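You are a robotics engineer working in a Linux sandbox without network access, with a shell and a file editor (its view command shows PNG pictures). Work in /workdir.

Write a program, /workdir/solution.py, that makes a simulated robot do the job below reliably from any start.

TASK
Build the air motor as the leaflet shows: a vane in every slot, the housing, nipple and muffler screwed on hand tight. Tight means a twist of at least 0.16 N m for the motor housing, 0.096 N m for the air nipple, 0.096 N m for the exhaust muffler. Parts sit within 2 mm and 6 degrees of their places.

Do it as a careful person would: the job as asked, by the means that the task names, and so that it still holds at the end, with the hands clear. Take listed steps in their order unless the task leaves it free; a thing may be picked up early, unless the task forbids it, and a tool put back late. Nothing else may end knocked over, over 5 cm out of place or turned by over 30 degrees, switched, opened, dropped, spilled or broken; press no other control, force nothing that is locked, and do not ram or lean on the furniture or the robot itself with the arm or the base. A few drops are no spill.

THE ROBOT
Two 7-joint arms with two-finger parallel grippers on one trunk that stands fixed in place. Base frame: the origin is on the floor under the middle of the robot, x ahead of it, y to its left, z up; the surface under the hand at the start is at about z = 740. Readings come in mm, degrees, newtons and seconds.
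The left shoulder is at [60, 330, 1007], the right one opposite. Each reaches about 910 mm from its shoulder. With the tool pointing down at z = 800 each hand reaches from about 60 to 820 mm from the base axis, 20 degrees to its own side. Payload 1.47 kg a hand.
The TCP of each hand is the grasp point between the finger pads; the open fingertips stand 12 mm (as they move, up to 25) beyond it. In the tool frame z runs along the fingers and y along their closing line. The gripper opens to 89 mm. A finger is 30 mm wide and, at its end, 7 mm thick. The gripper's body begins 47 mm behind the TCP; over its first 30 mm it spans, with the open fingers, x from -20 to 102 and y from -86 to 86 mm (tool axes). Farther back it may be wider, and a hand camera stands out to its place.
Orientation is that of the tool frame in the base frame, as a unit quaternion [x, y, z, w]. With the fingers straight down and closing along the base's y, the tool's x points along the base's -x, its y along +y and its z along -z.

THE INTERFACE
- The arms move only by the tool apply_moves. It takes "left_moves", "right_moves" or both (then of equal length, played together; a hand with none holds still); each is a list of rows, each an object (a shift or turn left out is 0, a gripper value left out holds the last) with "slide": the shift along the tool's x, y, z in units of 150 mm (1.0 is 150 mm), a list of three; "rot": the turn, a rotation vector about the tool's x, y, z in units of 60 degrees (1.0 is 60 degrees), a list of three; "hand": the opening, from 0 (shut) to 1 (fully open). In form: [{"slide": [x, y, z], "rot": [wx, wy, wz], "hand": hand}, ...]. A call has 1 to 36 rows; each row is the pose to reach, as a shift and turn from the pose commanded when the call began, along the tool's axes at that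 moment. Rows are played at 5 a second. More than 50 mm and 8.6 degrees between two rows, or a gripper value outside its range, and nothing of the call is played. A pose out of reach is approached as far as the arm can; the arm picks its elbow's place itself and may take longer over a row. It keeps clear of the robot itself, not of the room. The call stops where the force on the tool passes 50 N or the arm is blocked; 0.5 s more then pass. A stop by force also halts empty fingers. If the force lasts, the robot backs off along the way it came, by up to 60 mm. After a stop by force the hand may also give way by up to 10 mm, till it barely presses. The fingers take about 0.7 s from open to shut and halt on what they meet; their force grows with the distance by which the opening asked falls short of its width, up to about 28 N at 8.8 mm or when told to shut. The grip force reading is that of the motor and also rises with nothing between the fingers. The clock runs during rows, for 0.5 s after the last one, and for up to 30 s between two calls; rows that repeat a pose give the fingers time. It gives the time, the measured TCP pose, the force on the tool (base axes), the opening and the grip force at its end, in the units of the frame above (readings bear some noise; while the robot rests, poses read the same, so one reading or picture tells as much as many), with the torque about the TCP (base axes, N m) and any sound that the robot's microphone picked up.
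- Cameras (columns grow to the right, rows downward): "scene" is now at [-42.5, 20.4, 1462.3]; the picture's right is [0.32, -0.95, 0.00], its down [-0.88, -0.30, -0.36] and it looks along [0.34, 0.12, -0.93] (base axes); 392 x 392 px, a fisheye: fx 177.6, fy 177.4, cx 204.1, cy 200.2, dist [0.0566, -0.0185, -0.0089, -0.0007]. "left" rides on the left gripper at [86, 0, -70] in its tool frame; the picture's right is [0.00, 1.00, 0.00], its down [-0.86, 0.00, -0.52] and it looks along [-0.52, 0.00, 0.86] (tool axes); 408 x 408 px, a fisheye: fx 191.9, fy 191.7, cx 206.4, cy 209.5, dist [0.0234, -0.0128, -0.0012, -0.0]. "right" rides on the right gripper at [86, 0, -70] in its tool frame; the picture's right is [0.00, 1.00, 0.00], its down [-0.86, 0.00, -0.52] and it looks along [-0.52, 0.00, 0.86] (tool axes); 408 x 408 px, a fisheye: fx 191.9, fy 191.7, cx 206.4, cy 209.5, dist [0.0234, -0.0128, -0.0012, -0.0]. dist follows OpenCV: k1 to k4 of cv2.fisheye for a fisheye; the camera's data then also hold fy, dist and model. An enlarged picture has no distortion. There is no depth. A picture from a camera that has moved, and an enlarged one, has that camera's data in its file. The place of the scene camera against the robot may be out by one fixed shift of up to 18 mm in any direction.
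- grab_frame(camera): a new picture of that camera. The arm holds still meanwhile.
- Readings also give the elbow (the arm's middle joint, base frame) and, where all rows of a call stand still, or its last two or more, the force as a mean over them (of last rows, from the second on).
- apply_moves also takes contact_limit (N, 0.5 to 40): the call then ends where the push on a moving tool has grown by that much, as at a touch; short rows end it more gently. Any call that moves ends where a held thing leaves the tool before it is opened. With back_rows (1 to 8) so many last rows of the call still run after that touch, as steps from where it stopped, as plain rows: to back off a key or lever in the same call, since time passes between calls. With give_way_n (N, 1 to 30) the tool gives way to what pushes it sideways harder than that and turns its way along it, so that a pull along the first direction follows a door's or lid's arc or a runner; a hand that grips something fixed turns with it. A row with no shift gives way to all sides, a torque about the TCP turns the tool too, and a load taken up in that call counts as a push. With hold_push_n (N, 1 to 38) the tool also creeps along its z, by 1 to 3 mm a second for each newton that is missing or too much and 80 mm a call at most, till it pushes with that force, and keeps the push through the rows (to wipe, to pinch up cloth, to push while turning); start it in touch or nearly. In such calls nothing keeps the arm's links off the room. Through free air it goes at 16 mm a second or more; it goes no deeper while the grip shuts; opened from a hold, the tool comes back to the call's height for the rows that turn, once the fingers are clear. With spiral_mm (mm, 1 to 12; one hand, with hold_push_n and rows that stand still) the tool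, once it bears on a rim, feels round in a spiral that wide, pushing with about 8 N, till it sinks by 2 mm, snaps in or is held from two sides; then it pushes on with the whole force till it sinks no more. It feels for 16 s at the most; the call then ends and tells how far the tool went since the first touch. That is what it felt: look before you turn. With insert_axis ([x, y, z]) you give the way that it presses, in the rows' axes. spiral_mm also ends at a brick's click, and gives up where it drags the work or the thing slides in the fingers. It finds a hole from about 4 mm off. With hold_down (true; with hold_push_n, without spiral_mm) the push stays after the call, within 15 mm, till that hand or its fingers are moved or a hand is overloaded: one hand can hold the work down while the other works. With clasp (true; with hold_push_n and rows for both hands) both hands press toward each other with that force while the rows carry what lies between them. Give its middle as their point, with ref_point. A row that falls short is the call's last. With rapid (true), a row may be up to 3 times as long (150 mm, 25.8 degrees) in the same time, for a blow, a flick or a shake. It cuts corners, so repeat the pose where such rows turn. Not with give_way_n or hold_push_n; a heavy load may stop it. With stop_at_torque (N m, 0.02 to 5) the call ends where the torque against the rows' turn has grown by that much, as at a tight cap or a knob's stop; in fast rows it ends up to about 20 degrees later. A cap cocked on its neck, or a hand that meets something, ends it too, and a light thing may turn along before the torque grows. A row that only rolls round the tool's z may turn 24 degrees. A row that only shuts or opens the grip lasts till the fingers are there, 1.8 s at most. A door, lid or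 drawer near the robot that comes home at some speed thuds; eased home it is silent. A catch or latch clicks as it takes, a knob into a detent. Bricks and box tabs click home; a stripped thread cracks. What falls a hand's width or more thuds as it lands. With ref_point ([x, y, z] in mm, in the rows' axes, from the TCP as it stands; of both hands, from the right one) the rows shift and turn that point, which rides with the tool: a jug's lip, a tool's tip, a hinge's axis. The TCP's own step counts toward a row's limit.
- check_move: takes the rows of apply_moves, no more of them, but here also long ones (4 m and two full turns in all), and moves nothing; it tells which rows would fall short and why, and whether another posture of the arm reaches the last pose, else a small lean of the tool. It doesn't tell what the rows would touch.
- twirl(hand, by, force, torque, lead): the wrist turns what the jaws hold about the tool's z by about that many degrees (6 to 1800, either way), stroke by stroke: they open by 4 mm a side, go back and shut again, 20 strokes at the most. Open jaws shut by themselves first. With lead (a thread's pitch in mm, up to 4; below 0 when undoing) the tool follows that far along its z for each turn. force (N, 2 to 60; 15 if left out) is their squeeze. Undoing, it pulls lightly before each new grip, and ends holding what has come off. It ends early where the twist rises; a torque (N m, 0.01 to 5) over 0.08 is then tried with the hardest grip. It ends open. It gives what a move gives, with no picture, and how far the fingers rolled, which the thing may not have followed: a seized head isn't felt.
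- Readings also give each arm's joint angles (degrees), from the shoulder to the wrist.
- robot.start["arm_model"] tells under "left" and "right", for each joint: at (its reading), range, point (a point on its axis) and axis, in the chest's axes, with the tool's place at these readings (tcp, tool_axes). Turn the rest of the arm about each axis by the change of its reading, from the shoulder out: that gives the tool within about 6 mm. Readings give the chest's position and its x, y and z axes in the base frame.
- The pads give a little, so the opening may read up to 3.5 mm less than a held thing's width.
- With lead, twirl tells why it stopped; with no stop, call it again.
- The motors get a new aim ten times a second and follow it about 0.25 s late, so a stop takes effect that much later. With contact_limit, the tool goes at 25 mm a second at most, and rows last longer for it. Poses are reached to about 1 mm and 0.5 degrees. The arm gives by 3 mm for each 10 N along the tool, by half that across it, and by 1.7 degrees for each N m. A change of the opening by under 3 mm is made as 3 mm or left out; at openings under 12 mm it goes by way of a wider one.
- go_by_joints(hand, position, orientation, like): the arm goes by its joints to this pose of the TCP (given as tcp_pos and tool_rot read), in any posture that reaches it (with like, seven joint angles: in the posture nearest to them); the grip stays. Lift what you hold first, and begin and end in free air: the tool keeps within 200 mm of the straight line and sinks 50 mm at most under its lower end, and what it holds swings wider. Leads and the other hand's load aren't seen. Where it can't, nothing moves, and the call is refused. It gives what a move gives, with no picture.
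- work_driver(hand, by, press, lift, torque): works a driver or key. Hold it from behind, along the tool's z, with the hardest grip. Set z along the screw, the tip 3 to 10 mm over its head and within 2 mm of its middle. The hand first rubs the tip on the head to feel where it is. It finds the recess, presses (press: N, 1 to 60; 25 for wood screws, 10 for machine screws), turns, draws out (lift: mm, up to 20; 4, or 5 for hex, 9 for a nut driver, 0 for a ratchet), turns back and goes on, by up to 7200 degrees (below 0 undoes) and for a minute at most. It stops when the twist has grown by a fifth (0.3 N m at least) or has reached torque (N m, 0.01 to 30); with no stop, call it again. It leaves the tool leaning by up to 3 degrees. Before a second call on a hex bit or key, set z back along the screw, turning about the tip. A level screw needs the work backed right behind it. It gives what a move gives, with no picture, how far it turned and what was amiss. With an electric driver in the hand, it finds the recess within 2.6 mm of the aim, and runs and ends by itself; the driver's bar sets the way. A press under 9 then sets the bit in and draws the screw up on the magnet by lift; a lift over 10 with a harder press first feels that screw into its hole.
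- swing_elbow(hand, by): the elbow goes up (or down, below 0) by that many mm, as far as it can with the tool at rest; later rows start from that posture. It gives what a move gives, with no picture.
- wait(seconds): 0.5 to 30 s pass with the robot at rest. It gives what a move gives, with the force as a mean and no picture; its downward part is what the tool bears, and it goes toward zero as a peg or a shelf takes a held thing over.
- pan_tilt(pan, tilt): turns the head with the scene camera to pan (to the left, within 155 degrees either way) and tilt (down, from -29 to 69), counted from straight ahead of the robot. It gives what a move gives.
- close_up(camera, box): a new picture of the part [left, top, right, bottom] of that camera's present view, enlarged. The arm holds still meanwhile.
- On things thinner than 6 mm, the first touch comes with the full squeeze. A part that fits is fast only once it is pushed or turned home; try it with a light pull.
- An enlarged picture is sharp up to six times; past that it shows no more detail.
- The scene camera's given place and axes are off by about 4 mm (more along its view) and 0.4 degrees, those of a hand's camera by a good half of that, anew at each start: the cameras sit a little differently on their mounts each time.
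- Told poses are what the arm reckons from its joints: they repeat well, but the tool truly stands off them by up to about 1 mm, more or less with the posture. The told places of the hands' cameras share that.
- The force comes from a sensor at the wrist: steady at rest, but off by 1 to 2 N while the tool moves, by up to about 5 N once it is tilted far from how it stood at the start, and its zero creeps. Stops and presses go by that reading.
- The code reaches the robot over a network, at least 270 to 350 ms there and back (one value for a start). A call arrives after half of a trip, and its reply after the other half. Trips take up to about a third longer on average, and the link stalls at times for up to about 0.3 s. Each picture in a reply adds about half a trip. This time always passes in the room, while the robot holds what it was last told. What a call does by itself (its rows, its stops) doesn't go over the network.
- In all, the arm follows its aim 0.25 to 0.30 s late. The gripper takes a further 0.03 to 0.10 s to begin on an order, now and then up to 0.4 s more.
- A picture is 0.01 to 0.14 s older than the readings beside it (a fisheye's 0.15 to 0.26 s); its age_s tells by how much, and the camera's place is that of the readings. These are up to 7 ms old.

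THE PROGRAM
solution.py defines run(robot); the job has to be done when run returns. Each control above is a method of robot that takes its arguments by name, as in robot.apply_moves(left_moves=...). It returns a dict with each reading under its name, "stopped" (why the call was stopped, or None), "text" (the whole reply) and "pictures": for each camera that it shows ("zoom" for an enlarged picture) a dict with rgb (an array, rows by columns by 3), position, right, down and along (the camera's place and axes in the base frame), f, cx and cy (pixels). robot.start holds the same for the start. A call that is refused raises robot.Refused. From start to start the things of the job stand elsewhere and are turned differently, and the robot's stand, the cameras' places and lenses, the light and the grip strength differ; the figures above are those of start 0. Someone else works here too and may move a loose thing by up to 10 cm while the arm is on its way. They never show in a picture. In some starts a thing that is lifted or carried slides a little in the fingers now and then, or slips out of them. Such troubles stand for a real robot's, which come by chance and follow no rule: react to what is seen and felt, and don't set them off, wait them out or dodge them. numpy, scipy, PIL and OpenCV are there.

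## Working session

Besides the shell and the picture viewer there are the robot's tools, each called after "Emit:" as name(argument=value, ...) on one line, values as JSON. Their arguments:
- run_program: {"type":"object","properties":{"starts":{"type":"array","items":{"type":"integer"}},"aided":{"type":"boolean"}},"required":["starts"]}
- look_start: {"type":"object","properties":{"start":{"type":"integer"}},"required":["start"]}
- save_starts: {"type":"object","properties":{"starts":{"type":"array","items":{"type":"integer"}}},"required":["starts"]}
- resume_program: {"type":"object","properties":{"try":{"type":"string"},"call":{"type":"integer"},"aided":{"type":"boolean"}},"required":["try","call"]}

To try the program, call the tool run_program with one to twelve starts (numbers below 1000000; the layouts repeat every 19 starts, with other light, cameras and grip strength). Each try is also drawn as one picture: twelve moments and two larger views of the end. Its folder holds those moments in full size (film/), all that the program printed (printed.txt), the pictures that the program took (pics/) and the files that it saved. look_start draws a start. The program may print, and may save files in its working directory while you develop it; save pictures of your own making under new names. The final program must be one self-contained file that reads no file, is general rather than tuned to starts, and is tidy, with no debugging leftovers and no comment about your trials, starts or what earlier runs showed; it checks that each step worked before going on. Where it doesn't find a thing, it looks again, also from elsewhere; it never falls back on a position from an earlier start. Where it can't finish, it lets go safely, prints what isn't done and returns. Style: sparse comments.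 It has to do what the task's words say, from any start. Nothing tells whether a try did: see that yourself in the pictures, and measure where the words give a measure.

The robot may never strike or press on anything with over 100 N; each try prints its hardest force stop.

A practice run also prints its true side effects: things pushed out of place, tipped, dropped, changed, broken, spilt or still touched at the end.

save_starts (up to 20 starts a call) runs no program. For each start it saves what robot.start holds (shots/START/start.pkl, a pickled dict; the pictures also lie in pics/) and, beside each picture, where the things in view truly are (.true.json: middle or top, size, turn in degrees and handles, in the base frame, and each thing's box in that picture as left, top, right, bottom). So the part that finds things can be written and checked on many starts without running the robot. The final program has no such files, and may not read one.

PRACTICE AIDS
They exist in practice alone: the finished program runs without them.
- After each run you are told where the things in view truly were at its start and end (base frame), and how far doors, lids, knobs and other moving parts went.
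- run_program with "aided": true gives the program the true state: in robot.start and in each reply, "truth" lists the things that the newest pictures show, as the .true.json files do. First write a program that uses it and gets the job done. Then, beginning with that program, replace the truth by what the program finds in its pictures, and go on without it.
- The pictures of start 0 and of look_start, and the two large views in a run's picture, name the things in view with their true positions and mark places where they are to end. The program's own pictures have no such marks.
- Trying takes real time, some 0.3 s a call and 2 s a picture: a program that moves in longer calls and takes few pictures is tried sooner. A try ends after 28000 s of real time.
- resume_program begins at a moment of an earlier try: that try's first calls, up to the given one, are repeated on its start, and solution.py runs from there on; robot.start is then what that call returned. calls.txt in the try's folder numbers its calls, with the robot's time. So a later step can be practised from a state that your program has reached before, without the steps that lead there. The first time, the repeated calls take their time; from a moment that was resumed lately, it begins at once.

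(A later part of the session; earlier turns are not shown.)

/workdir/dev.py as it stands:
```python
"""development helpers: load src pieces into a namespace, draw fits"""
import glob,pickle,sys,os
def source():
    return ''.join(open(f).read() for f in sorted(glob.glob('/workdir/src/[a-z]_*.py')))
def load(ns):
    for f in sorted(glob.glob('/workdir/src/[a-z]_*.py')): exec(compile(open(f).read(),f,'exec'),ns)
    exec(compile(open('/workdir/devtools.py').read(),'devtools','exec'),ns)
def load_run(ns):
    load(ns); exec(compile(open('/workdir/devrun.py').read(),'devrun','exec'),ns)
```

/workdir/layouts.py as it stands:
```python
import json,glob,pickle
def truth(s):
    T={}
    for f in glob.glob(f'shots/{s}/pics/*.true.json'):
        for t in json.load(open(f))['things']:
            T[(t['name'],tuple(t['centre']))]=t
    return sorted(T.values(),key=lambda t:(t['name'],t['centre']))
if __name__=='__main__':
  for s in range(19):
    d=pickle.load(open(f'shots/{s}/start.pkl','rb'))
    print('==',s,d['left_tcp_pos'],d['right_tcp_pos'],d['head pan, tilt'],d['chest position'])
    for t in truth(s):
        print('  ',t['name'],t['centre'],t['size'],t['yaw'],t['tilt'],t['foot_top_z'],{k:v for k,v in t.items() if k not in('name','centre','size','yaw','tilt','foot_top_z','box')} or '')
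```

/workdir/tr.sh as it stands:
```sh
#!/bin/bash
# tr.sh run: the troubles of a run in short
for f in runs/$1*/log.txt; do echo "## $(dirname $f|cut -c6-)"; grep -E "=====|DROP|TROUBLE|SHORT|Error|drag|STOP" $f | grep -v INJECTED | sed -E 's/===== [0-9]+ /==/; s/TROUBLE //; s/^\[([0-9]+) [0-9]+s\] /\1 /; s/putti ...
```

```bash
cd /workdir && ./tr.sh 043 70; grep -E "=====" runs/043_start79/log.txt
```

```text
## 043_start71

47 ==first bearing [ -38.  -13.   26. -104.] [ -21.  -42.   -4. -114.]: 62 STOP stopped in row 10 (right hand): held thing left tool; commande; 62 right arm stopped on its way: stopped in row 10 (right hand): held ; 
176 ==vane 2 [-100.  -23.  127. -119.] [-119.   85.  136.  -57.]: 242 vane does not go in; 
405 ==end plate [ -30.  -42.    2. -118.] [ -5.  59.  75. -92.]: 443 end plate is not on its seat; 
last 728 ==screwing down muffler [ -64.  -52.  110. -119.] [-116.   88.  13
## 043_start73

last 553 ==screwing down muffler [ 46.  22.   1. -64.] [-116.   87.  135.  
## 043_start75

125 ==rotor [  1.  50.  35. -68.] [   0.  -45.  -20. -101.]: 129 rotor is not where it was; 
last 652 ==screwing down muffler [  84.   67.  -67. -126.] [ 44. -68. -43. 
## 043_start76

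175 ==vane 3 [ 18.  55.  22. 125.] [ -48.  -44.   17. -129.]: 184 SHORT right [669.49 -49.09 884.90] h-90.3 z(0.1,15.1) [594.20 130.; 
201 ==vane 4 [ -16.  -44.   -8. -110.] [ -0.  44.  31. 115.]: 210 STOP stopped in row 4 (right hand): held thing left tool; commande; 210 right arm stopped on its way: stopped in row 4 (right hand): held ; 
247 ==vane 5 [ -19.  -42.   -6. -112.] [ -0.  52.  54. -91.]: 256 SHORT right [691.54 -31.89 888.99] h-29.4 z(0.2,-0.2) [568.00 169.; 259 STOP stopped in row 6 (right hand): held thing left tool; commande; 262 vane is not in fingers as it was; 278 vane is not on its seat; 352 STOP stopped in row 6 (right hand): held thing left tool; commande; 352 right arm stopped on its way: stopped in row 6 (right hand): held ; 
391 ==vane 6 [-151.   59.  142.  -81.] [-130.  -68.  114.   37.]: 400 SHORT right [690.25 -8.22 888.35] h30.0 z(0.1,-0.2) [680.80 0.80 9; 
439 ==second bearing [-138.  -62.  147.   -9.] [ -12.  -43.  -11. -108: 454 STOP stopped in row 4 (right hand): held thing left tool; commande; 454 right arm stopped on its way: stopped in row 4 (right hand): held ; 484 STOP stopped in row 5 (right hand): held thing left tool; commande; 484 right arm stopped on its way: stopped in row 5 (right hand): held ; 
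last 758 ==screwing down muffler [-140.   66.  138.  -74.] [ 64.  49. -62. 
## 043_start77

33 ==first bearing [-28. -14.  36. -86.] [ -20.  -43.   -5. -112.]: 49 STOP stopped in row 4 (right hand): held thing left tool; commanded; 49 right arm stopped on its way: stopped in row 4 (right hand): held t; 
221 ==vane 6 [ -24.  -43.   -2. -115.] [  22.   16.   11. -102.]: 230 STOP stopped in row 4 (left hand): held thing left tool; commanded; 230 left arm stopped on its way: stopped in row 4 (left hand): held th; 
297 ==second bearing [43. 31. -2. 26.] [  -1.  -46.  -19. -102.]: 312 STOP stopped in row 10 (right hand): held thing left tool; command; 312 right arm stopped on its way: stopped in row 10 (right hand): held; 
578 ==muffler [ 128.   46. -161. -131.] [ 164.  -47. -116.   -9.]: 602 SHORT left [501.09 -147.97 827.09] h-150.7 z(29.6,16.7) [459.80 -1; 
last 617 ==screwing down muffler [ 29.  52.  45. -59.] [ 57. -81. -45. -60.
## 043_start78

last 522 ==screwing down muffler [-143.   64.  138.  -76.] [-6. 24. 28. 89.
## 043_start79

220 ==vane 5 [ -28.  -42.    1. -117.] [-147.  -70.  116.   60.]: 229 STOP stopped in row 10 (right hand): held thing left tool; command; 229 right arm stopped on its way: stopped in row 10 (right hand): held; 258 STOP stopped in row 3 (left hand): held thing left tool; commanded; 258 left arm stopped on its way: stopped in row 3 (left hand): held th; 
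564 ==nipple [ 114.   50. -151. -140.] [-129.  -69.  107.  -31.]: 573 drag [17.5  30.31  0.  ] [-0.2  0.  -0.1]; 603 drag [17.5  30.31  0.  ] [-0.2  0.  -0.4]; 634 drag [17.5  30.31  0.  ] [-0.1  0.6 -0.3]; 664 drag [17.5  30.31  0.  ] [ 0.   0.  -0.4]; 693 drag [30.31 17.5   0.  ] [-0.2  0.4 -0.3]; 723 drag [30.31 17.5   0.  ] [ 0.1  0.3 -0.4]; 744 no hand can bring nipple to its place; 773 drag [30.31 17.5   0.  ] [ 0.2  0.5 -0.2]; 803 drag [30.31 17.5   0.  ] [ 0.1  0.3 -0.1]; 826 SHORT right [758.35 -164.31 806.49] h-46.9 z(0.1,-0.1) [754.30 -17; 838 SHORT right [591.70 -77.80 801.27] h-90.0 z(0.2,-0.3) [756.50 -165; 
977 ==muffler [ 129.   46. -161. -131.] [ 20.  62.  16. -37.]: 1001 SHORT left [672.32 -148.77 825.70] h-165.1 z(38.4,10.3) [581.80 -; 
1019 ==screwing down muffler [ 33.  63.  30. -83.] [ 14. -51. -29. -92: RuntimeError: time cap; 
last 
## 043_start80

125 ==vane 1 [-7. 16. 32. 60.] [ -21.  -42.   -4. -113.]: 133 STOP stopped in row 4 (left hand): held thing left tool; commanded; 133 left arm stopped on its way: stopped in row 4 (left hand): held th; 
317 ==second bearing [ -2.  15.  27. -46.] [ -20.  -42.   -5. -113.]: 331 STOP stopped in row 4 (right hand): held thing left tool; commande; 331 right arm stopped on its way: stopped in row 4 (right hand): held ; 
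603 ==muffler [-37.  25.  57.  94.] [  -6.  -44.  -16. -105.]: 612 STOP stopped in row 10 (left hand): held thing left tool; commande; 612 left arm stopped on its way: stopped in row 10 (left hand): held t; 
last 653 ==screwing down muffler [-118.   86.  136.  -57.] [ 45.  24. -10. 
## 043_start81

78 ==liner [-10.  28.  36. -55.] [ -20.  -42.   -5. -113.]: 82 liner is not where it was; 
last 580 ==screwing down muffler [ 24. -55. -36. -85.] [ 162.  -43. -127.  
## 043_start82

95 ==liner [ -36.  -43.    8. -122.] [  6.  40.  39. 143.]: 99 liner is not where it was; 
last 585 ==screwing down muffler [ -42.  -43.   12. -125.] [-124.  -22.  14
[0 0s] ===== 0 finding the parts [  39.  -14.  -14. -153.] [ 107.  -37.  -86. -154.]
[43 84s] ===== 1 first bearing [-20.  34.  40. -71.] [ -21.  -42.   -4. -113.]
[87 164s] ===== 2 liner [ -44.  -44.   14. -127.] [ 11.  53.  19. 119.]
[107 200s] ===== 3 rotor [ -44.  -44.   14. -127.] [ -1.  59.  46. -52.]
[127 239s] ===== 4 vane 1 [ -44.  -44.   14. -127.] [  1.  58.  46. -54.]
[150 284s] ===== 5 vane 2 [   8.   65.   62. -121.] [ -55.  -46.   22. -133.]
[172 325s] ===== 6 vane 3 [ 15.  51.  26. 156.] [ -55.  -46.   22. -133.]
[195 376s] ===== 7 vane 4 [ -28.  -42.    1. -117.] [-117.  -63.  103.  104.]
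[220 427s] ===== 8 vane 5 [ -28.  -42.    1. -117.] [-147.  -70.  116.   60.]
[407 892s] ===== 9 vane 6 [ 111.   51. -149. -142.] [-142.  -68.  124.    8.]
[429 927s] ===== 10 end plate [ 111.   51. -149. -142.] [-136.  -70.  113.  -53.]
[449 973s] ===== 11 second bearing [ 50.  70. -61. -48.] [ -72.  -53.   33. -144.]
[480 1033s] ===== 12 putting on the housing [ 114.   50. -151. -140.] [-130.  -68.  108.  -14.]
[499 1072s] ===== 13 screwing down the housing [ 114.   50. -151. -140.] [-128.  -74.   98.  118.]
[564 1190s] ===== 14 putting on the nipple [ 114.   50. -151. -140.] [-129.  -69.  107.  -31.]
[870 2322s] ===== 15 screwing down the nipple [ 57.  57. -56.  81.] [ -27.  -43.    0. -117.]
[977 2499s] ===== 16 putting on the muffler [ 129.   46. -161. -131.] [ 20.  62.  16. -37.]
[1019 2590s] ===== 17 screwing down the muffler [ 33.  63.  30. -83.] [ 14. -51. -29. -92.]
```

```bash
cd /workdir && awk '/===== 14/,/===== 15/' runs/043_start79/log.txt | cut -c1-190 | head -150; grep -n "nipple" runs/043_start79/log.txt | head -12 | cut -c1-190
```

```text
[564 1190s] ===== 14 putting on the nipple [ 114.   50. -151. -140.] [-129.  -69.  107.  -31.]
[564 1190s] STATE 
[568 1204s] see nipple 0.59 [776.55 -184.03 748.99] h-96.8 z(-56.9,7.0) d [0.58 0.3  0.44] r [-0.2  0.5  0.2]
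[570 1208s] down off [-0.03 -0.26  0.57] [ 0.   0.1 -0.3] F [-0.4  0.5 -0.1] 
[573 1214s] drag [17.5  30.31  0.  ] [-0.2  0.  -0.1]
[578 1224s] confirm nipple 0.64 [776.70 -177.32 749.06] h-100.3 z(-56.4,10.3) d [22.56 -7.42  9.06] r [ 64.3 -77.2 -76.5]
[579 1224s] confirm nipple 0.63 [776.86 -177.55 748.84] h-100.3 z(-56.4,10.2) d [  4.69 -26.51   8.84] r [ 64.3 -77.4 -76.3]
[580 1224s] confirm nipple 0.21 [699.68 -144.59 763.36] h-132.3 z(-14.0,12.0) d [ 8.32  1.04 11.36] r [  10.2  -21.3 -130.9]
[581 1224s] confirm nipple 0.22 [665.50 -99.84 806.90] h32.4 z(6.1,-8.3) d [ 7.35 10.07 66.9 ] r [ 9.9  3.7 32.3]
[582 1224s] confirm nipple 0.23 [454.55 -88.10 746.00] h5.6 z(5.9,-56.7) d [-11.59  37.81   6.  ] r [83.7  7.5  1.4]
[583 1224s] confirm nipple 0.21 [439.47 -95.64 736.60] h-20.8 z(-2.2,2.1) d [-26.67 -19.73  -3.4 ] r [ -1.7  -2.5 -20.8]
[594 1297s] inspect nipple 0.50 [776.44 -177.76 748.33] h-100.7 z(-56.3,10.6) seed [ 776.7  -177.32  749.06]
[598 1328s] see nipple 0.67 [776.32 -177.45 748.38] h-100.4 z(-56.3,10.4) d [-0.12  0.31 -0.31] r [-0.2  0.6  0.3]
[600 1332s] down off [ 0.44 -0.    0.07] [-0.1  0.1 -0.1] F [-0.3  0.4  0. ] 
[603 1339s] drag [17.5  30.31  0.  ] [-0.2  0.  -0.4]
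[608 1348s] confirm nipple 0.63 [774.57 -177.52 748.36] h-101.8 z(-56.1,11.7) d [23.03 -8.49  8.36] r [ 63.4 -78.8 -77. ]
[609 1348s] confirm nipple 0.31 [762.14 -161.39 747.34] h163.6 z(-15.0,-54.5) d [ -9.99 -18.24   7.34] r [  -8.7 -106.7  123.8]
[610 1348s] confirm nipple 0.20 [698.34 -148.44 767.38] h-114.6 z(-18.2,25.6) d [ 7.61 -1.93 15.38] r [   0.3  -38.8 -106.4]
[611 1348s] confirm nipple 0.22 [665.01 -99.88 808.14] h32.0 z(5.9,-6.8) d [ 7.47  9.16 68.14] r [ 8.3  3.9 31.8]
[612 1348s] confirm nipple 0.21 [465.68 -91.55 749.36] h-57.1 z(-35.6,-7.3) d [ 0.14 27.48  9.36] r [ 24.8 -32.3 -49.6]
[613 1348s] confirm nipple 0.23 [462.99 -72.40 762.98] h-11.0 z(-11.1,-45.7) d [-2.55 -5.37 22.98] r [124.8  -9.7 -10.5]
[624 1422s] inspect nipple 0.50 [774.34 -177.13 748.18] h-101.2 z(-56.2,11.1) seed [ 774.57 -177.52  748.36]
[628 1451s] see nipple 0.70 [774.26 -177.52 748.52] h-101.9 z(-56.1,11.8) d [-0.08 -0.39  0.03] r [-0.1  0.  -0.7]
[630 1455s] down off [ 0.03 -0.75 -0.65] [ 0.  -0.  -0.1] F [-0.2  0.2 -0.3] 
[634 1463s] drag [17.5  30.31  0.  ] [-0.1  0.6 -0.3]
[639 1473s] confirm nipple 0.60 [774.15 -173.67 748.11] h-103.4 z(-55.7,13.3) d [22.18 -8.37  8.11] r [ 63.  -79.9 -78.4]
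[640 1473s] confirm nipple 0.62 [774.26 -173.69 748.26] h-103.2 z(-55.8,13.1) d [  4.08 -31.02   8.26] r [ 63.3 -80.4 -77.8]
[641 1473s] confirm nipple 0.22 [695.89 -147.59 763.00] h-159.2 z(-10.3,19.6) d [ 4.78 -0.9  11.  ] r [   9.7  -30.6 -156.9]
[642 1473s] confirm nipple 0.18 [663.96 -96.87 807.72] h30.6 z(6.6,-15.2) d [ 9.99 34.43 67.72] r [16.9  2.4 30.7]
[643 1473s] confirm nipple 0.20 [664.38 -97.79 805.58] h28.8 z(5.0,-9.6) d [ 8.41 13.52 65.58] r [10.7  2.5 28.7]
[644 1473s] confirm nipple 0.22 [454.17 -81.97 746.74] h2.5 z(2.8,-57.0) d [-9.81 39.33  6.74] r [85.3  4.8 -0.7]
[655 1545s] inspect nipple 0.59 [774.04 -173.48 748.54] h-103.6 z(-55.7,13.5) seed [ 774.26 -173.69  748.26]
[659 1576s] see nipple 0.71 [774.53 -173.72 748.45] h-103.5 z(-55.7,13.4) d [ 0.49 -0.23 -0.12] r [-0.3  0.2  0. ]
[661 1580s] down off [ 0.3  -0.39  0.25] [-0.2  0.   0.2] F [-0.3  0.4 -0.1] 
[664 1587s] drag [17.5  30.31  0.  ] [ 0.   0.  -0.4]
[669 1597s] confirm nipple 0.61 [768.96 -168.69 752.02] h-98.8 z(-55.8,8.7) d [16.21 -3.63 12.02] r [ 71.9 -83.5 -70.3]
[670 1597s] confirm nipple 0.60 [769.02 -168.75 751.92] h81.4 z(-55.7,8.5) d [ -1.57 -30.51  11.92] r [-81.4 -70.1  57.9]
[671 1597s] confirm nipple 0.21 [695.76 -146.64 765.74] h-134.4 z(-10.0,20.3) d [ 3.86 -0.33 13.74] r [   1.4  -29.3 -130.7]
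[672 1597s] confirm nipple 0.22 [664.87 -99.55 814.51] h31.8 z(6.6,-6.2) d [ 8.13 11.52 74.51] r [ 7.9  4.8 31.5]
[673 1597s] confirm nipple 0.24 [469.67 -84.50 762.74] h-85.7 z(-45.6,-14.7) d [ 4.92 32.57 22.74] r [ 84.1 -93.3 -27.7]
[684 1662s] inspect nipple 0.55 [769.01 -168.66 751.77] h-98.6 z(-56.0,8.4) seed [ 768.96 -168.69  752.02]
[688 1691s] see nipple 0.00 [769.01 -168.66 750.82] h-98.6 z(-56.0,8.4) d [0. 0. 0.] r [-0. -0. -0.]
[690 1695s] down off [0.01 0.15 0.05] [ 0.  -0.1  0. ] F [-0.1  0.4  0. ] 
[693 1701s] drag [30.31 17.5   0.  ] [-0.2  0.4 -0.3]
[698 1709s] confirm nipple 0.64 [768.44 -172.41 748.43] h-99.5 z(-56.5,9.4) d [19.94 -5.27  8.43] r [ 65.1 -77.1 -75.5]
[699 1709s] confirm nipple 0.63 [768.53 -172.53 748.35] h80.6 z(-56.5,9.3) d [ -9.26 -24.61   8.35] r [-74.9 -62.8  62.2]
[700 1709s] confirm nipple 0.22 [700.28 -154.36 756.71] h-128.2 z(-12.9,24.8) d [ 8.31 -7.63  4.71] r [   0.1  -35.8 -121.9]
[701 1709s] confirm nipple 0.40 [688.17 -11.54 763.22] h60.3 z(6.3,-14.9) d [29.67  5.6  23.22] r [17.  -2.4 61. ]
[702 1709s] confirm nipple 0.21 [462.80 -98.83 748.50] h-124.9 z(-15.7,10.6) d [-3.7  10.31  8.5 ] r [  11.3  -20.8 -123.6]
[703 1709s] confirm nipple 0.22 [444.11 -93.48 736.05] h99.4 z(-2.5,1.5) d [-22.39 -12.35  -3.95] r [-3.3 -0.5 99.4]
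[714 1780s] inspect nipple 0.59 [768.12 -172.01 748.37] h-99.6 z(-56.5,9.6) seed [ 768.44 -172.41  748.43]
[718 1807s] see nipple 0.00 [768.12 -172.01 748.72] h-99.6 z(-56.5,9.6) d [0. 0. 0.] r [0. 0. 0.]
[720 1811s] down off [ 0.38  0.17 -0.04] [-0.1  0.1  0.1] F [ 0.   0.3 -0.2] 
[723 1818s] drag [30.31 17.5   0.  ] [ 0.1  0.3 -0.4]
[728 1825s] confirm nipple 0.60 [766.37 -172.01 751.89] h-104.0 z(-54.6,13.6) d [15.3  -5.1  11.89] r [ 69.2 -88.  -73.4]
[729 1825s] confirm nipple 0.34 [754.06 -157.77 739.67] h164.6 z(-14.2,-54.0) d [-22.63  -6.94  -0.33] r [ -10.3 -103.5  129.3]
[730 1825s] confirm nipple 0.17 [743.60 -163.18 769.14] h-113.3 z(-53.8,13.8) d [ 51.19 -16.49  17.14] r [  40.1 -101.9  -50. ]
[731 1825s] confirm nipple 0.20 [666.54 -100.66 814.28] h34.7 z(7.2,-9.8) d [ 9.48 24.25 74.28] r [11.8  4.1 34.5]
[732 1825s] confirm nipple 0.22 [459.07 -101.03 743.83] h-127.8 z(-5.3,10.0) d [-8.    9.88  3.83] r [   0.4  -14.1 -126.9]
[733 1825s] confirm nipple 0.26 [458.97 -100.84 743.48] h-124.3 z(-5.4,9.5) d [ -8.1  -21.93   3.48] r [   0.4  -13.4 -123.4]
[744 1893s] inspect nipple 0.62 [765.61 -171.48 751.90] h-104.0 z(-54.8,13.7) seed [ 766.37 -172.01  751.89]
[744 1893s] TROUBLE no hand can bring the nipple to its place
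[749 1913s] confirm nipple 0.66 [765.85 -171.73 750.83] h-104.1 z(-54.8,13.8) d [18.6  -6.71 10.83] r [ 68.5 -87.3 -74.1]
[750 1913s] confirm nipple 0.26 [694.57 -152.33 756.45] h-179.2 z(2.9,19.9) d [ 0.07 -6.92  4.45] r [  -4.9  -31.4 -175.8]
[751 1913s] confirm nipple 0.14 [689.74 -80.52 843.76] h112.1 z(52.8,21.1) d [-35.5   18.77  91.76] r [59.5 92.3 78.6]
[752 1913s] confirm nipple 0.14 [824.71 -373.15 734.50] h-69.1 z(-17.0,2.2) d [25.46  5.87 -5.5 ] r [  8.2 -16.5 -67.4]
[753 1913s] confirm nipple 0.19 [469.38 -183.02 750.75] h-87.3 z(-44.6,-0.6) d [ 2.13 24.   10.75] r [ 38.8 -40.4 -79.9]
[764 1972s] inspect nipple 0.54 [765.98 -171.74 750.31] h-103.7 z(-55.1,13.5) seed [ 765.85 -171.73  750.83]
[768 1997s] see nipple 0.00 [765.98 -171.74 750.55] h-103.7 z(-55.1,13.5) d [0. 0. 0.] r [-0. -0. -0.]
[770 2001s] down off [ 0.43 -0.14  0.08] [-0.  -0.2 -0.1] F [ 0.1  0.9 -0.3] 
[773 2008s] drag [30.31 17.5   0.  ] [ 0.2  0.5 -0.2]
[778 2016s] confirm nipple 0.61 [766.36 -169.52 750.94] h-101.2 z(-56.2,11.1) d [16.74 -4.21 10.94] r [ 63.  -76.4 -78.1]
[779 2016s] confirm nipple 0.29 [749.46 -168.72 737.22] h129.8 z(7.0,7.6) d [-25.62 -19.69  -2.78] r [  3.9  12.3 129.3]
[780 2016s] confirm nipple 0.24 [698.91 -149.62 761.75] h-117.0 z(-17.8,24.7) d [ 7.92 -2.65  9.75] r [   1.5  -37.7 -109.5]
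[781 2016s] confirm nipple 0.17 [665.80 -98.92 804.99] h33.9 z(7.3,-15.1) d [ 8.18 10.39 64.99] r [17.1  2.5 34.1]
[782 2016s] confirm nipple 0.23 [463.92 -98.86 751.61] h-105.9 z(-55.4,10.0) d [-1.7  10.45 11.61] r [ 45.8 -95.3 -51.5]
[783 2016s] confirm nipple 0.25 [459.83 -98.36 746.26] h-123.5 z(-5.2,9.2) d [ -5.79 -23.05   6.26] r [   0.2  -13.  -122.7]
[794 2082s] inspect nipple 0.59 [767.15 -170.19 748.04] h-100.8 z(-56.3,10.7) seed [ 766.36 -169.52  750.94]
[798 2109s] see nipple 0.80 [767.15 -169.93 748.73] h-100.4 z(-56.4,10.3) d [-0.01  0.27  0.22] r [-0.1 -0.5  0.4]
[800 2113s] down off [-0.15  0.1   0.23] [ 0.1 -0.1  0.1] F [0.2 0.5 0. ] 
[803 2120s] drag [30.31 17.5   0.  ] [ 0.1  0.3 -0.1]
[808 2127s] confirm nipple 0.55 [767.82 -174.89 749.23] h-136.7 z(-39.3,41.7) d [ 12.45 -12.29   9.23] r [  40.1 -101.8 -101.8]
[809 2127s] confirm nipple 0.54 [767.61 -174.60 749.80] h-136.5 z(-39.4,41.6) d [ -8.16 -26.15   9.8 ] r [  40.5 -101.2 -102.5]
[810 2127s] confirm nipple 0.22 [699.02 -149.83 757.41] h-118.0 z(-17.7,24.3) d [ 8.23 -1.67  5.41] r [   2.1  -37.4 -110.9]
[811 2127s] confirm nipple 0.20 [671.31 -72.50 841.21] h21.9 z(10.7,-26.0) d [ 13.95  36.1  101.21] r [28.9  5.8 21.4]
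[812 2127s] confirm nipple 0.17 [704.10 -419.06 755.77] h-151.4 z(-1.3,19.0) d [10.73 11.54 15.77] r [  -5.1  -25.8 -148.2]
[813 2127s] confirm nipple 0.24 [457.98 -98.62 743.95] h-125.8 z(-4.7,9.6) d [ -7.38 -22.02   3.95] r [  -0.3  -13.2 -124.9]
[824 2196s] inspect nipple 0.49 [768.64 -175.30 748.58] h-136.9 z(-39.2,41.8) seed [ 767.82 -174.89  749.23]
[824 2196s] plan nipple right [758.35 -164.31 766.49] h-46.9 z(0.1,-0.1) [591.75 -77.99 766.49] h-90.0 z(-0.0,-0.1)
[826 2221s] SHORT right [758.35 -164.31 806.49] h-46.9 z(0.1,-0.1) [754.30 -172.80 891.50] h-40.0 z(0.5,0.1) [-159.7  -75.   116.9   17.4   60.2   96.2   44.7]
[832 2238s] see nipple 0.58 [768.24 -175.48 748.30] h-136.8 z(-39.2,41.8) d [-0.4  -0.18 -0.29] r [-0.2  0.3  0.1]
[834 2243s] down off [-0.04  1.01 -0.53] [-0.1  0.1  0.3] F [-0.1  0.4 -0.1] 
[836 2245s] grip off [-0.14  0.11 -0.23] [-0.1  0.1  0.3] F [0.1 0.8 0.3] 19.6 
[838 2249s] SHORT right [591.70 -77.80 801.27] h-90.0 z(0.2,-0.3) [756.50 -165.20 870.80] h-46.7 z(0.2,-0.2) [13.  69.7  1.8 23.5 -2.  86.7 60.4]
[845 2268s] slid 0.64 0.67
[845 2268s] held nipple 0.64 [591.65 -93.26 784.36] h179.5 z(0.5,57.3) d [ 0.19 -0.07  0.12] r [-0.   0.4  0.3]
[847 2274s] lower off [0.13 0.22 3.76] [0.1 0.1 0. ] F [-0.2  0.6  0.1] -0.28 stopped in row 13 (right hand): the force on the tool changed by as much as was asked; the commanded pose now li
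[849 2277s] plan nipple left [591.75 -53.70 768.46] h-90.0 z(-0.0,-45.8) [688.88 7.66 796.99] h105.0 z(8.9,-33.3)
[853 2291s] see nipple 0.69 [592.16 -92.13 748.43] h-179.9 z(-0.1,57.3) d [ 0.41  0.91 -0.16] r [0.6 0.3 0.1]
[855 2296s] down off [ 0.33 -0.01 -0.14] [-0. -0. -0.] F [ 0.2  1.4 -0.6] 
[856 2297s] grip off [ 0.33  0.09 -0.14] [-0. -0. -0.] F [ 0.2  1.4 -0.5] 12.1 
[861 2311s] slid 0.5 0.55
[861 2311s] held nipple 0.55 [693.90 -12.63 789.95] h14.3 z(0.1,-0.2) d [-0.66  0.01  1.11] r [0.2 0.1 0.2]
[862 2311s] see manifold 0.95 [693.84 -77.93 739.92] h90.2 z(0.0,-0.0) d [ 0.14 -0.13 -0.11] r [0.  0.1 0.5]
[862 2311s] align off [ 0.55 -0.89  0.09] [ 0.2  0.1 -0.9] F [ 0.2  1.2 -0.5] 0.86 
[864 2315s] slid 0.56 0.57
[864 2315s] held nipple 0.56 [692.96 -12.06 766.62] h15.1 z(0.2,-0.1) d [ 0.1   0.03 -0.14] r [ 0.2 -0.1 -0.1]
[865 2315s] see manifold 0.87 [693.86 -77.82 739.97] h90.3 z(0.1,-0.0) d [0.01 0.11 0.06] r [0.  0.1 0.2]
[865 2315s] align off [-0.4  -0.36 -0.37] [ 0.   0.1 -0.2] F [ 0.2  1.1 -0.4] 0.67 
[866 2319s] lower off [ 0.52 -0.27  1.53] [ 0.   0.1 -0.2] F [0.2 1.1 0. ] 17.21 stopped in row 9 (left hand): the force on the tool changed by as much as was asked; the commanded pose now l
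[869 2322s] see manifold 0.93 [693.95 -77.89 739.85] h90.4 z(0.2,-0.1) d [ 0.1  -0.07 -0.13] r [0.1 0.1 0.1]
[870 2322s] see nipple 0.87 [693.62 -11.49 757.75] h10.5 z(-0.1,0.5) d [66.42 -0.06 17.8 ] r [-0.6 -0.3 -4.9]
[870 2322s] SEAT nipple 17.8 17.7
[870 2322s] ===== 15 screwing down the nipple [ 57.  57. -56.  81.] [ -27.  -43.    0. -117.]
5:[22 34s] confirm nipple 0.29 [774.93 -186.38 748.23] h-102.4 z(-55.9,12.6) d [0. 0. 0.] r [ 0. -0.  0.]
6:[23 34s] confirm nipple 0.26 [774.93 -186.20 748.28] h-101.0 z(-56.2,11.2) d [0. 0. 0.] r [ 0.  0. -0.]
9:[28 47s] confirm nipple 0.50 [776.01 -184.92 748.54] h-97.4 z(-56.8,7.3) d [0. 0. 0.] r [0. 0. 0.]
10:[39 68s] inspect nipple 0.56 [775.97 -184.33 748.49] h-97.2 z(-56.8,7.2) seed [ 754.14 -160.04  748.5 ]
320:[564 1190s] ===== 14 putting on the nipple [ 114.   50. -151. -140.] [-129.  -69.  107.  -31.]
322:[568 1204s] see nipple 0.59 [776.55 -184.03 748.99] h-96.8 z(-56.9,7.0) d [0.58 0.3  0.44] r [-0.2  0.5  0.2]
325:[578 1224s] confirm nipple 0.64 [776.70 -177.32 749.06] h-100.3 z(-56.4,10.3) d [22.56 -7.42  9.06] r [ 64.3 -77.2 -76.5]
326:[579 1224s] confirm nipple 0.63 [776.86 -177.55 748.84] h-100.3 z(-56.4,10.2) d [  4.69 -26.51   8.84] r [ 64.3 -77.4 -76.3]
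327:[580 1224s] confirm nipple 0.21 [699.68 -144.59 763.36] h-132.3 z(-14.0,12.0) d [ 8.32  1.04 11.36] r [  10.2  -21.3 -130.9]
328:[581 1224s] confirm nipple 0.22 [665.50 -99.84 806.90] h32.4 z(6.1,-8.3) d [ 7.35 10.07 66.9 ] r [ 9.9  3.7 32.3]
329:[582 1224s] confirm nipple 0.23 [454.55 -88.10 746.00] h5.6 z(5.9,-56.7) d [-11.59  37.81   6.  ] r [83.7  7.5  1.4]
330:[583 1224s] confirm nipple 0.21 [439.47 -95.64 736.60] h-20.8 z(-2.2,2.1) d [-26.67 -19.73  -3.4 ] r [ -1.7  -2.5 -20.8]
```

```bash
cd /workdir && cat mont.py; python3 mont.py runs/043_start79/o568.jpg runs/043_start79/o574.jpg runs/043_start79/o577.jpg runs/043_start79/o594.jpg runs/043_start79/o832.jpg 2>&1 | tail -3; ls runs/043_start79/o5[67]*; cat fake.py; cat t8.py
```

```text
import sys
from PIL import Image, ImageDraw
def mont(files,out='/workdir/pics/v.png',cols=4,size=408,rot=0):
    rows=(len(files)+cols-1)//cols
    W=Image.new('RGB',(size*cols,size*rows))
    for i,f in enumerate(files):
        im=(Image.open(f) if isinstance(f,str) else Image.fromarray(f)).convert('RGB').rotate(rot)
        k=size/max(im.size); im=im.resize((int(im.size[0]*k),int(im.size[1]*k)),Image.LANCZOS)
        if isinstance(f,str): ImageDraw.Draw(im).text((2,2),f.split('/')[-1],fill=(255,255,0))
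        W.paste(im,(size*(i%cols),size*(i//cols)))
    W.save(out)
if __name__=='__main__':
    a=sys.argv[1:]; kw={}
    while '=' in a[0]:
        k,v=a.pop(0).split('='); kw[k]=v if k=='out' else int(v)
    mont(a,**kw)
    fp = builtins.open(filename, "rb")
FileNotFoundError: [Errno 2] No such file or directory: 'runs/043_start79/o574.jpg'
runs/043_start79/o563.jpg
runs/043_start79/o564.jpg
runs/043_start79/o568.jpg
runs/043_start79/o577.jpg
runs/043_start79/o578.jpg
runs/043_start79/o579.jpg
"""offline cell built from the truth"""
import dev; dev.load(globals())
from layouts import truth
LAY={0:(670,-20),1:(520,-70),2:(620,-20),3:(720,-70),4:(570,130),5:(570,130),6:(570,30),7:(620,130),8:(520,30),9:(620,-70),10:(670,130),11:(570,80),12:(520,-20),13:(620,30),14:(520,80),16:(520,80),15:(620,80),17:(620,-20),18:(670,80)}
ST=dict(enumerate([(150,1),(76,3),(120,-10),(148,2),(82,-8),(69,6),(136,-16),(138,-1),(102,6),(152,-10),(124,1),(144,3),(121,-7),(101,-10),(94,8),(146,-2),(96,8),(85,0),(138,-6)]))
class R: pass
def cell_of(s,cls=None):
    r=R(); r.start=pickle.load(open(f'/workdir/shots/{s}/start.pkl','rb')); c=(cls or Cell)(r); x,y=LAY[s]
    c.centre=np.array([x,y,740.]); c.things=[Thing(MANIFOLD,shift(x,y,740)@turn(Z*90)),Thing(LEAFLET,shift(x+ST[s][0],y+240,740)@turn(Z*ST[s][1])),Thing(LEAFLET_BACK,shift(x+106,y-240,740))]
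    for rack,T in((VANE_RACK,shift(x-110,y+245,740)),(BEARING_RACK,shift(x+10,y-255.5,740))):
        r_=Thing(rack,T); c.things+=[r_]+[Thing(sh,T@p,r_) for sh,p in RACK_PLACES[rack]]
    N={'motor housing':HOUSING,'end plate':PLATE,'cylinder liner':LINER,'exhaust muffler':MUFFLER,'slotted rotor':ROTOR,'air nipple':NIPPLE}
    for t in truth(s):
        sh=N.get(t['name'])
        if sh and not c.all(sh):
            if t['tilt']<5: T=shift(*t['centre'][:2],740)@turn(Z*(t['yaw']+180))
            else: T=shift(*t['centre'][:2],740+(37.6 if sh is ROTOR else 8.5))@turn(Z*t['yaw'])@turn(X*t['tilt'])@shift(z=-sh.height/2)
            c.things.append(Thing(sh,T))
    return c
def cell_from(state):
    st=pickle.load(open('/workdir/runs/'+state,'rb')); r=R(); r.start=st['start']; c=Job(r); c.centre=st['centre']
    c.things=[Thing(globals()[n],L) for n,L,_,_ in st['things']]; objs=c.things+c.arms
    for t,(_,_,k,extra) in zip(c.things,st['things']): t.carrier=objs[k] if k is not None else None; vars(t).update(extra)
    return c
from fake import *
import sys,time
def pitch_of(T): return np.degrees(np.arcsin(-T[2,0]))
class Dry(Job):
    o=''
    def seize(s,part,arm,grasp): s.o+=f' SLIDE {arm.side[0]}'; raise StopIteration
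    def pick(s,part,plan):
        a,b=plan.start@plan.grasp.tool,plan.goal@plan.grasp.tool; s.last=plan
        s.o+=f' {part.shape.name[:3]} {plan.arm.side[0]}{yaw_of(a):.0f}>{yaw_of(b):.0f}/{pitch_of(b):.0f}'+('*' if plan.grasp.cost>=12 else '')
    def drag(s,part):
        arm,tool,step=s.drag_plan(part); s.o+=f' DRAG {arm.side[0]} {show(tool)} {step}'; part.put(pose(step)@part.frame)
    def find_again(s,part): part.lost=False
    def set_down(s,arm,part,T): part.put(T); s.o+=' =>'
if __name__=='__main__':
  for s in map(int,sys.argv[1:]):
    c=cell_of(s,Dry); M=c.the(MANIFOLD); t=time.time()
    try: c.place_manifold()
    except StopIteration:
        import traceback; L=sys.exc_info()[2].tb_next.tb_frame.f_locals; c.o+=str(L['step']); M.put(L['goal'])
    vanes=c.all(VANE)
    for name,f,*a in list(c.steps())[1:]:
        if not a: a=[c.the(ROTOR),ROTOR_WAY] if name=="rotor" else [vanes.pop(),VANE_WAY]
        part,*way=a
        if way:
            base,places=c.places(part,way[0])
            try:
                c.fetch(part,[(base.frame@p,k) for p,k in places]); P=inv(base.frame)@c.last.goal
            except Trouble as e: c.o+=f" {part.shape.name[:3]} NONE({e})"; P=places[0][0]
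            P=P.copy(); P[2,3]=way[0].seat; part.put(base.frame@P,base)
        else:
            p=c.stroke_plan(Planner(c,part),M.frame,THREADS[part.shape]); c.o+=f' [{p[0].side[0]}{p[2]}]' if p else ' [NONE]'
            part.local[2,3]=THREADS[part.shape].seat
    print(f'{s}:',c.o,f'{time.time()-t:.0f}s',flush=True)
```

```bash
cd /workdir && python3 mont.py cols=3 size=440 runs/043_start79/o568.jpg runs/043_start79/o577.jpg runs/043_start79/o578.jpg runs/043_start79/o688.jpg runs/043_start79/o798.jpg runs/043_start79/o832.jpg; python3 - <<'E'
from layouts import truth
for t in truth(3):
    if 'nipple' in t['name']: print(t)
E
grep -h "nipple" runs/0{32,39,41}_start{3,22,41,60}/log.txt 2>/dev/null | head -3; ls runs | grep -E "start(3|22|41|60)$"
```

```text
{'name': 'air nipple', 'centre': [755.0, -181.0, 750.0], 'size': [20.0, 17.0, 44.0], 'yaw': -97.0, 'tilt': 90, 'foot_top_z': [738.0, 761.0]}
[36 62s] confirm nipple 0.20 [774.57 -181.02 748.50] h-63.9 z(-51.5,-25.2) d [0. 0. 0.] r [ 0. -0. -0.]
[42 69s] confirm nipple 0.45 [776.34 -184.49 748.63] h-97.3 z(-56.8,7.2) d [0. 0. 0.] r [ 0. -0. -0.]
[51 87s] inspect nipple 0.51 [776.37 -183.73 749.54] h-97.3 z(-56.8,7.3) seed [ 754.46 -159.65  748.5 ]
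008_start3
020_start22
029_start41
032_start60
```

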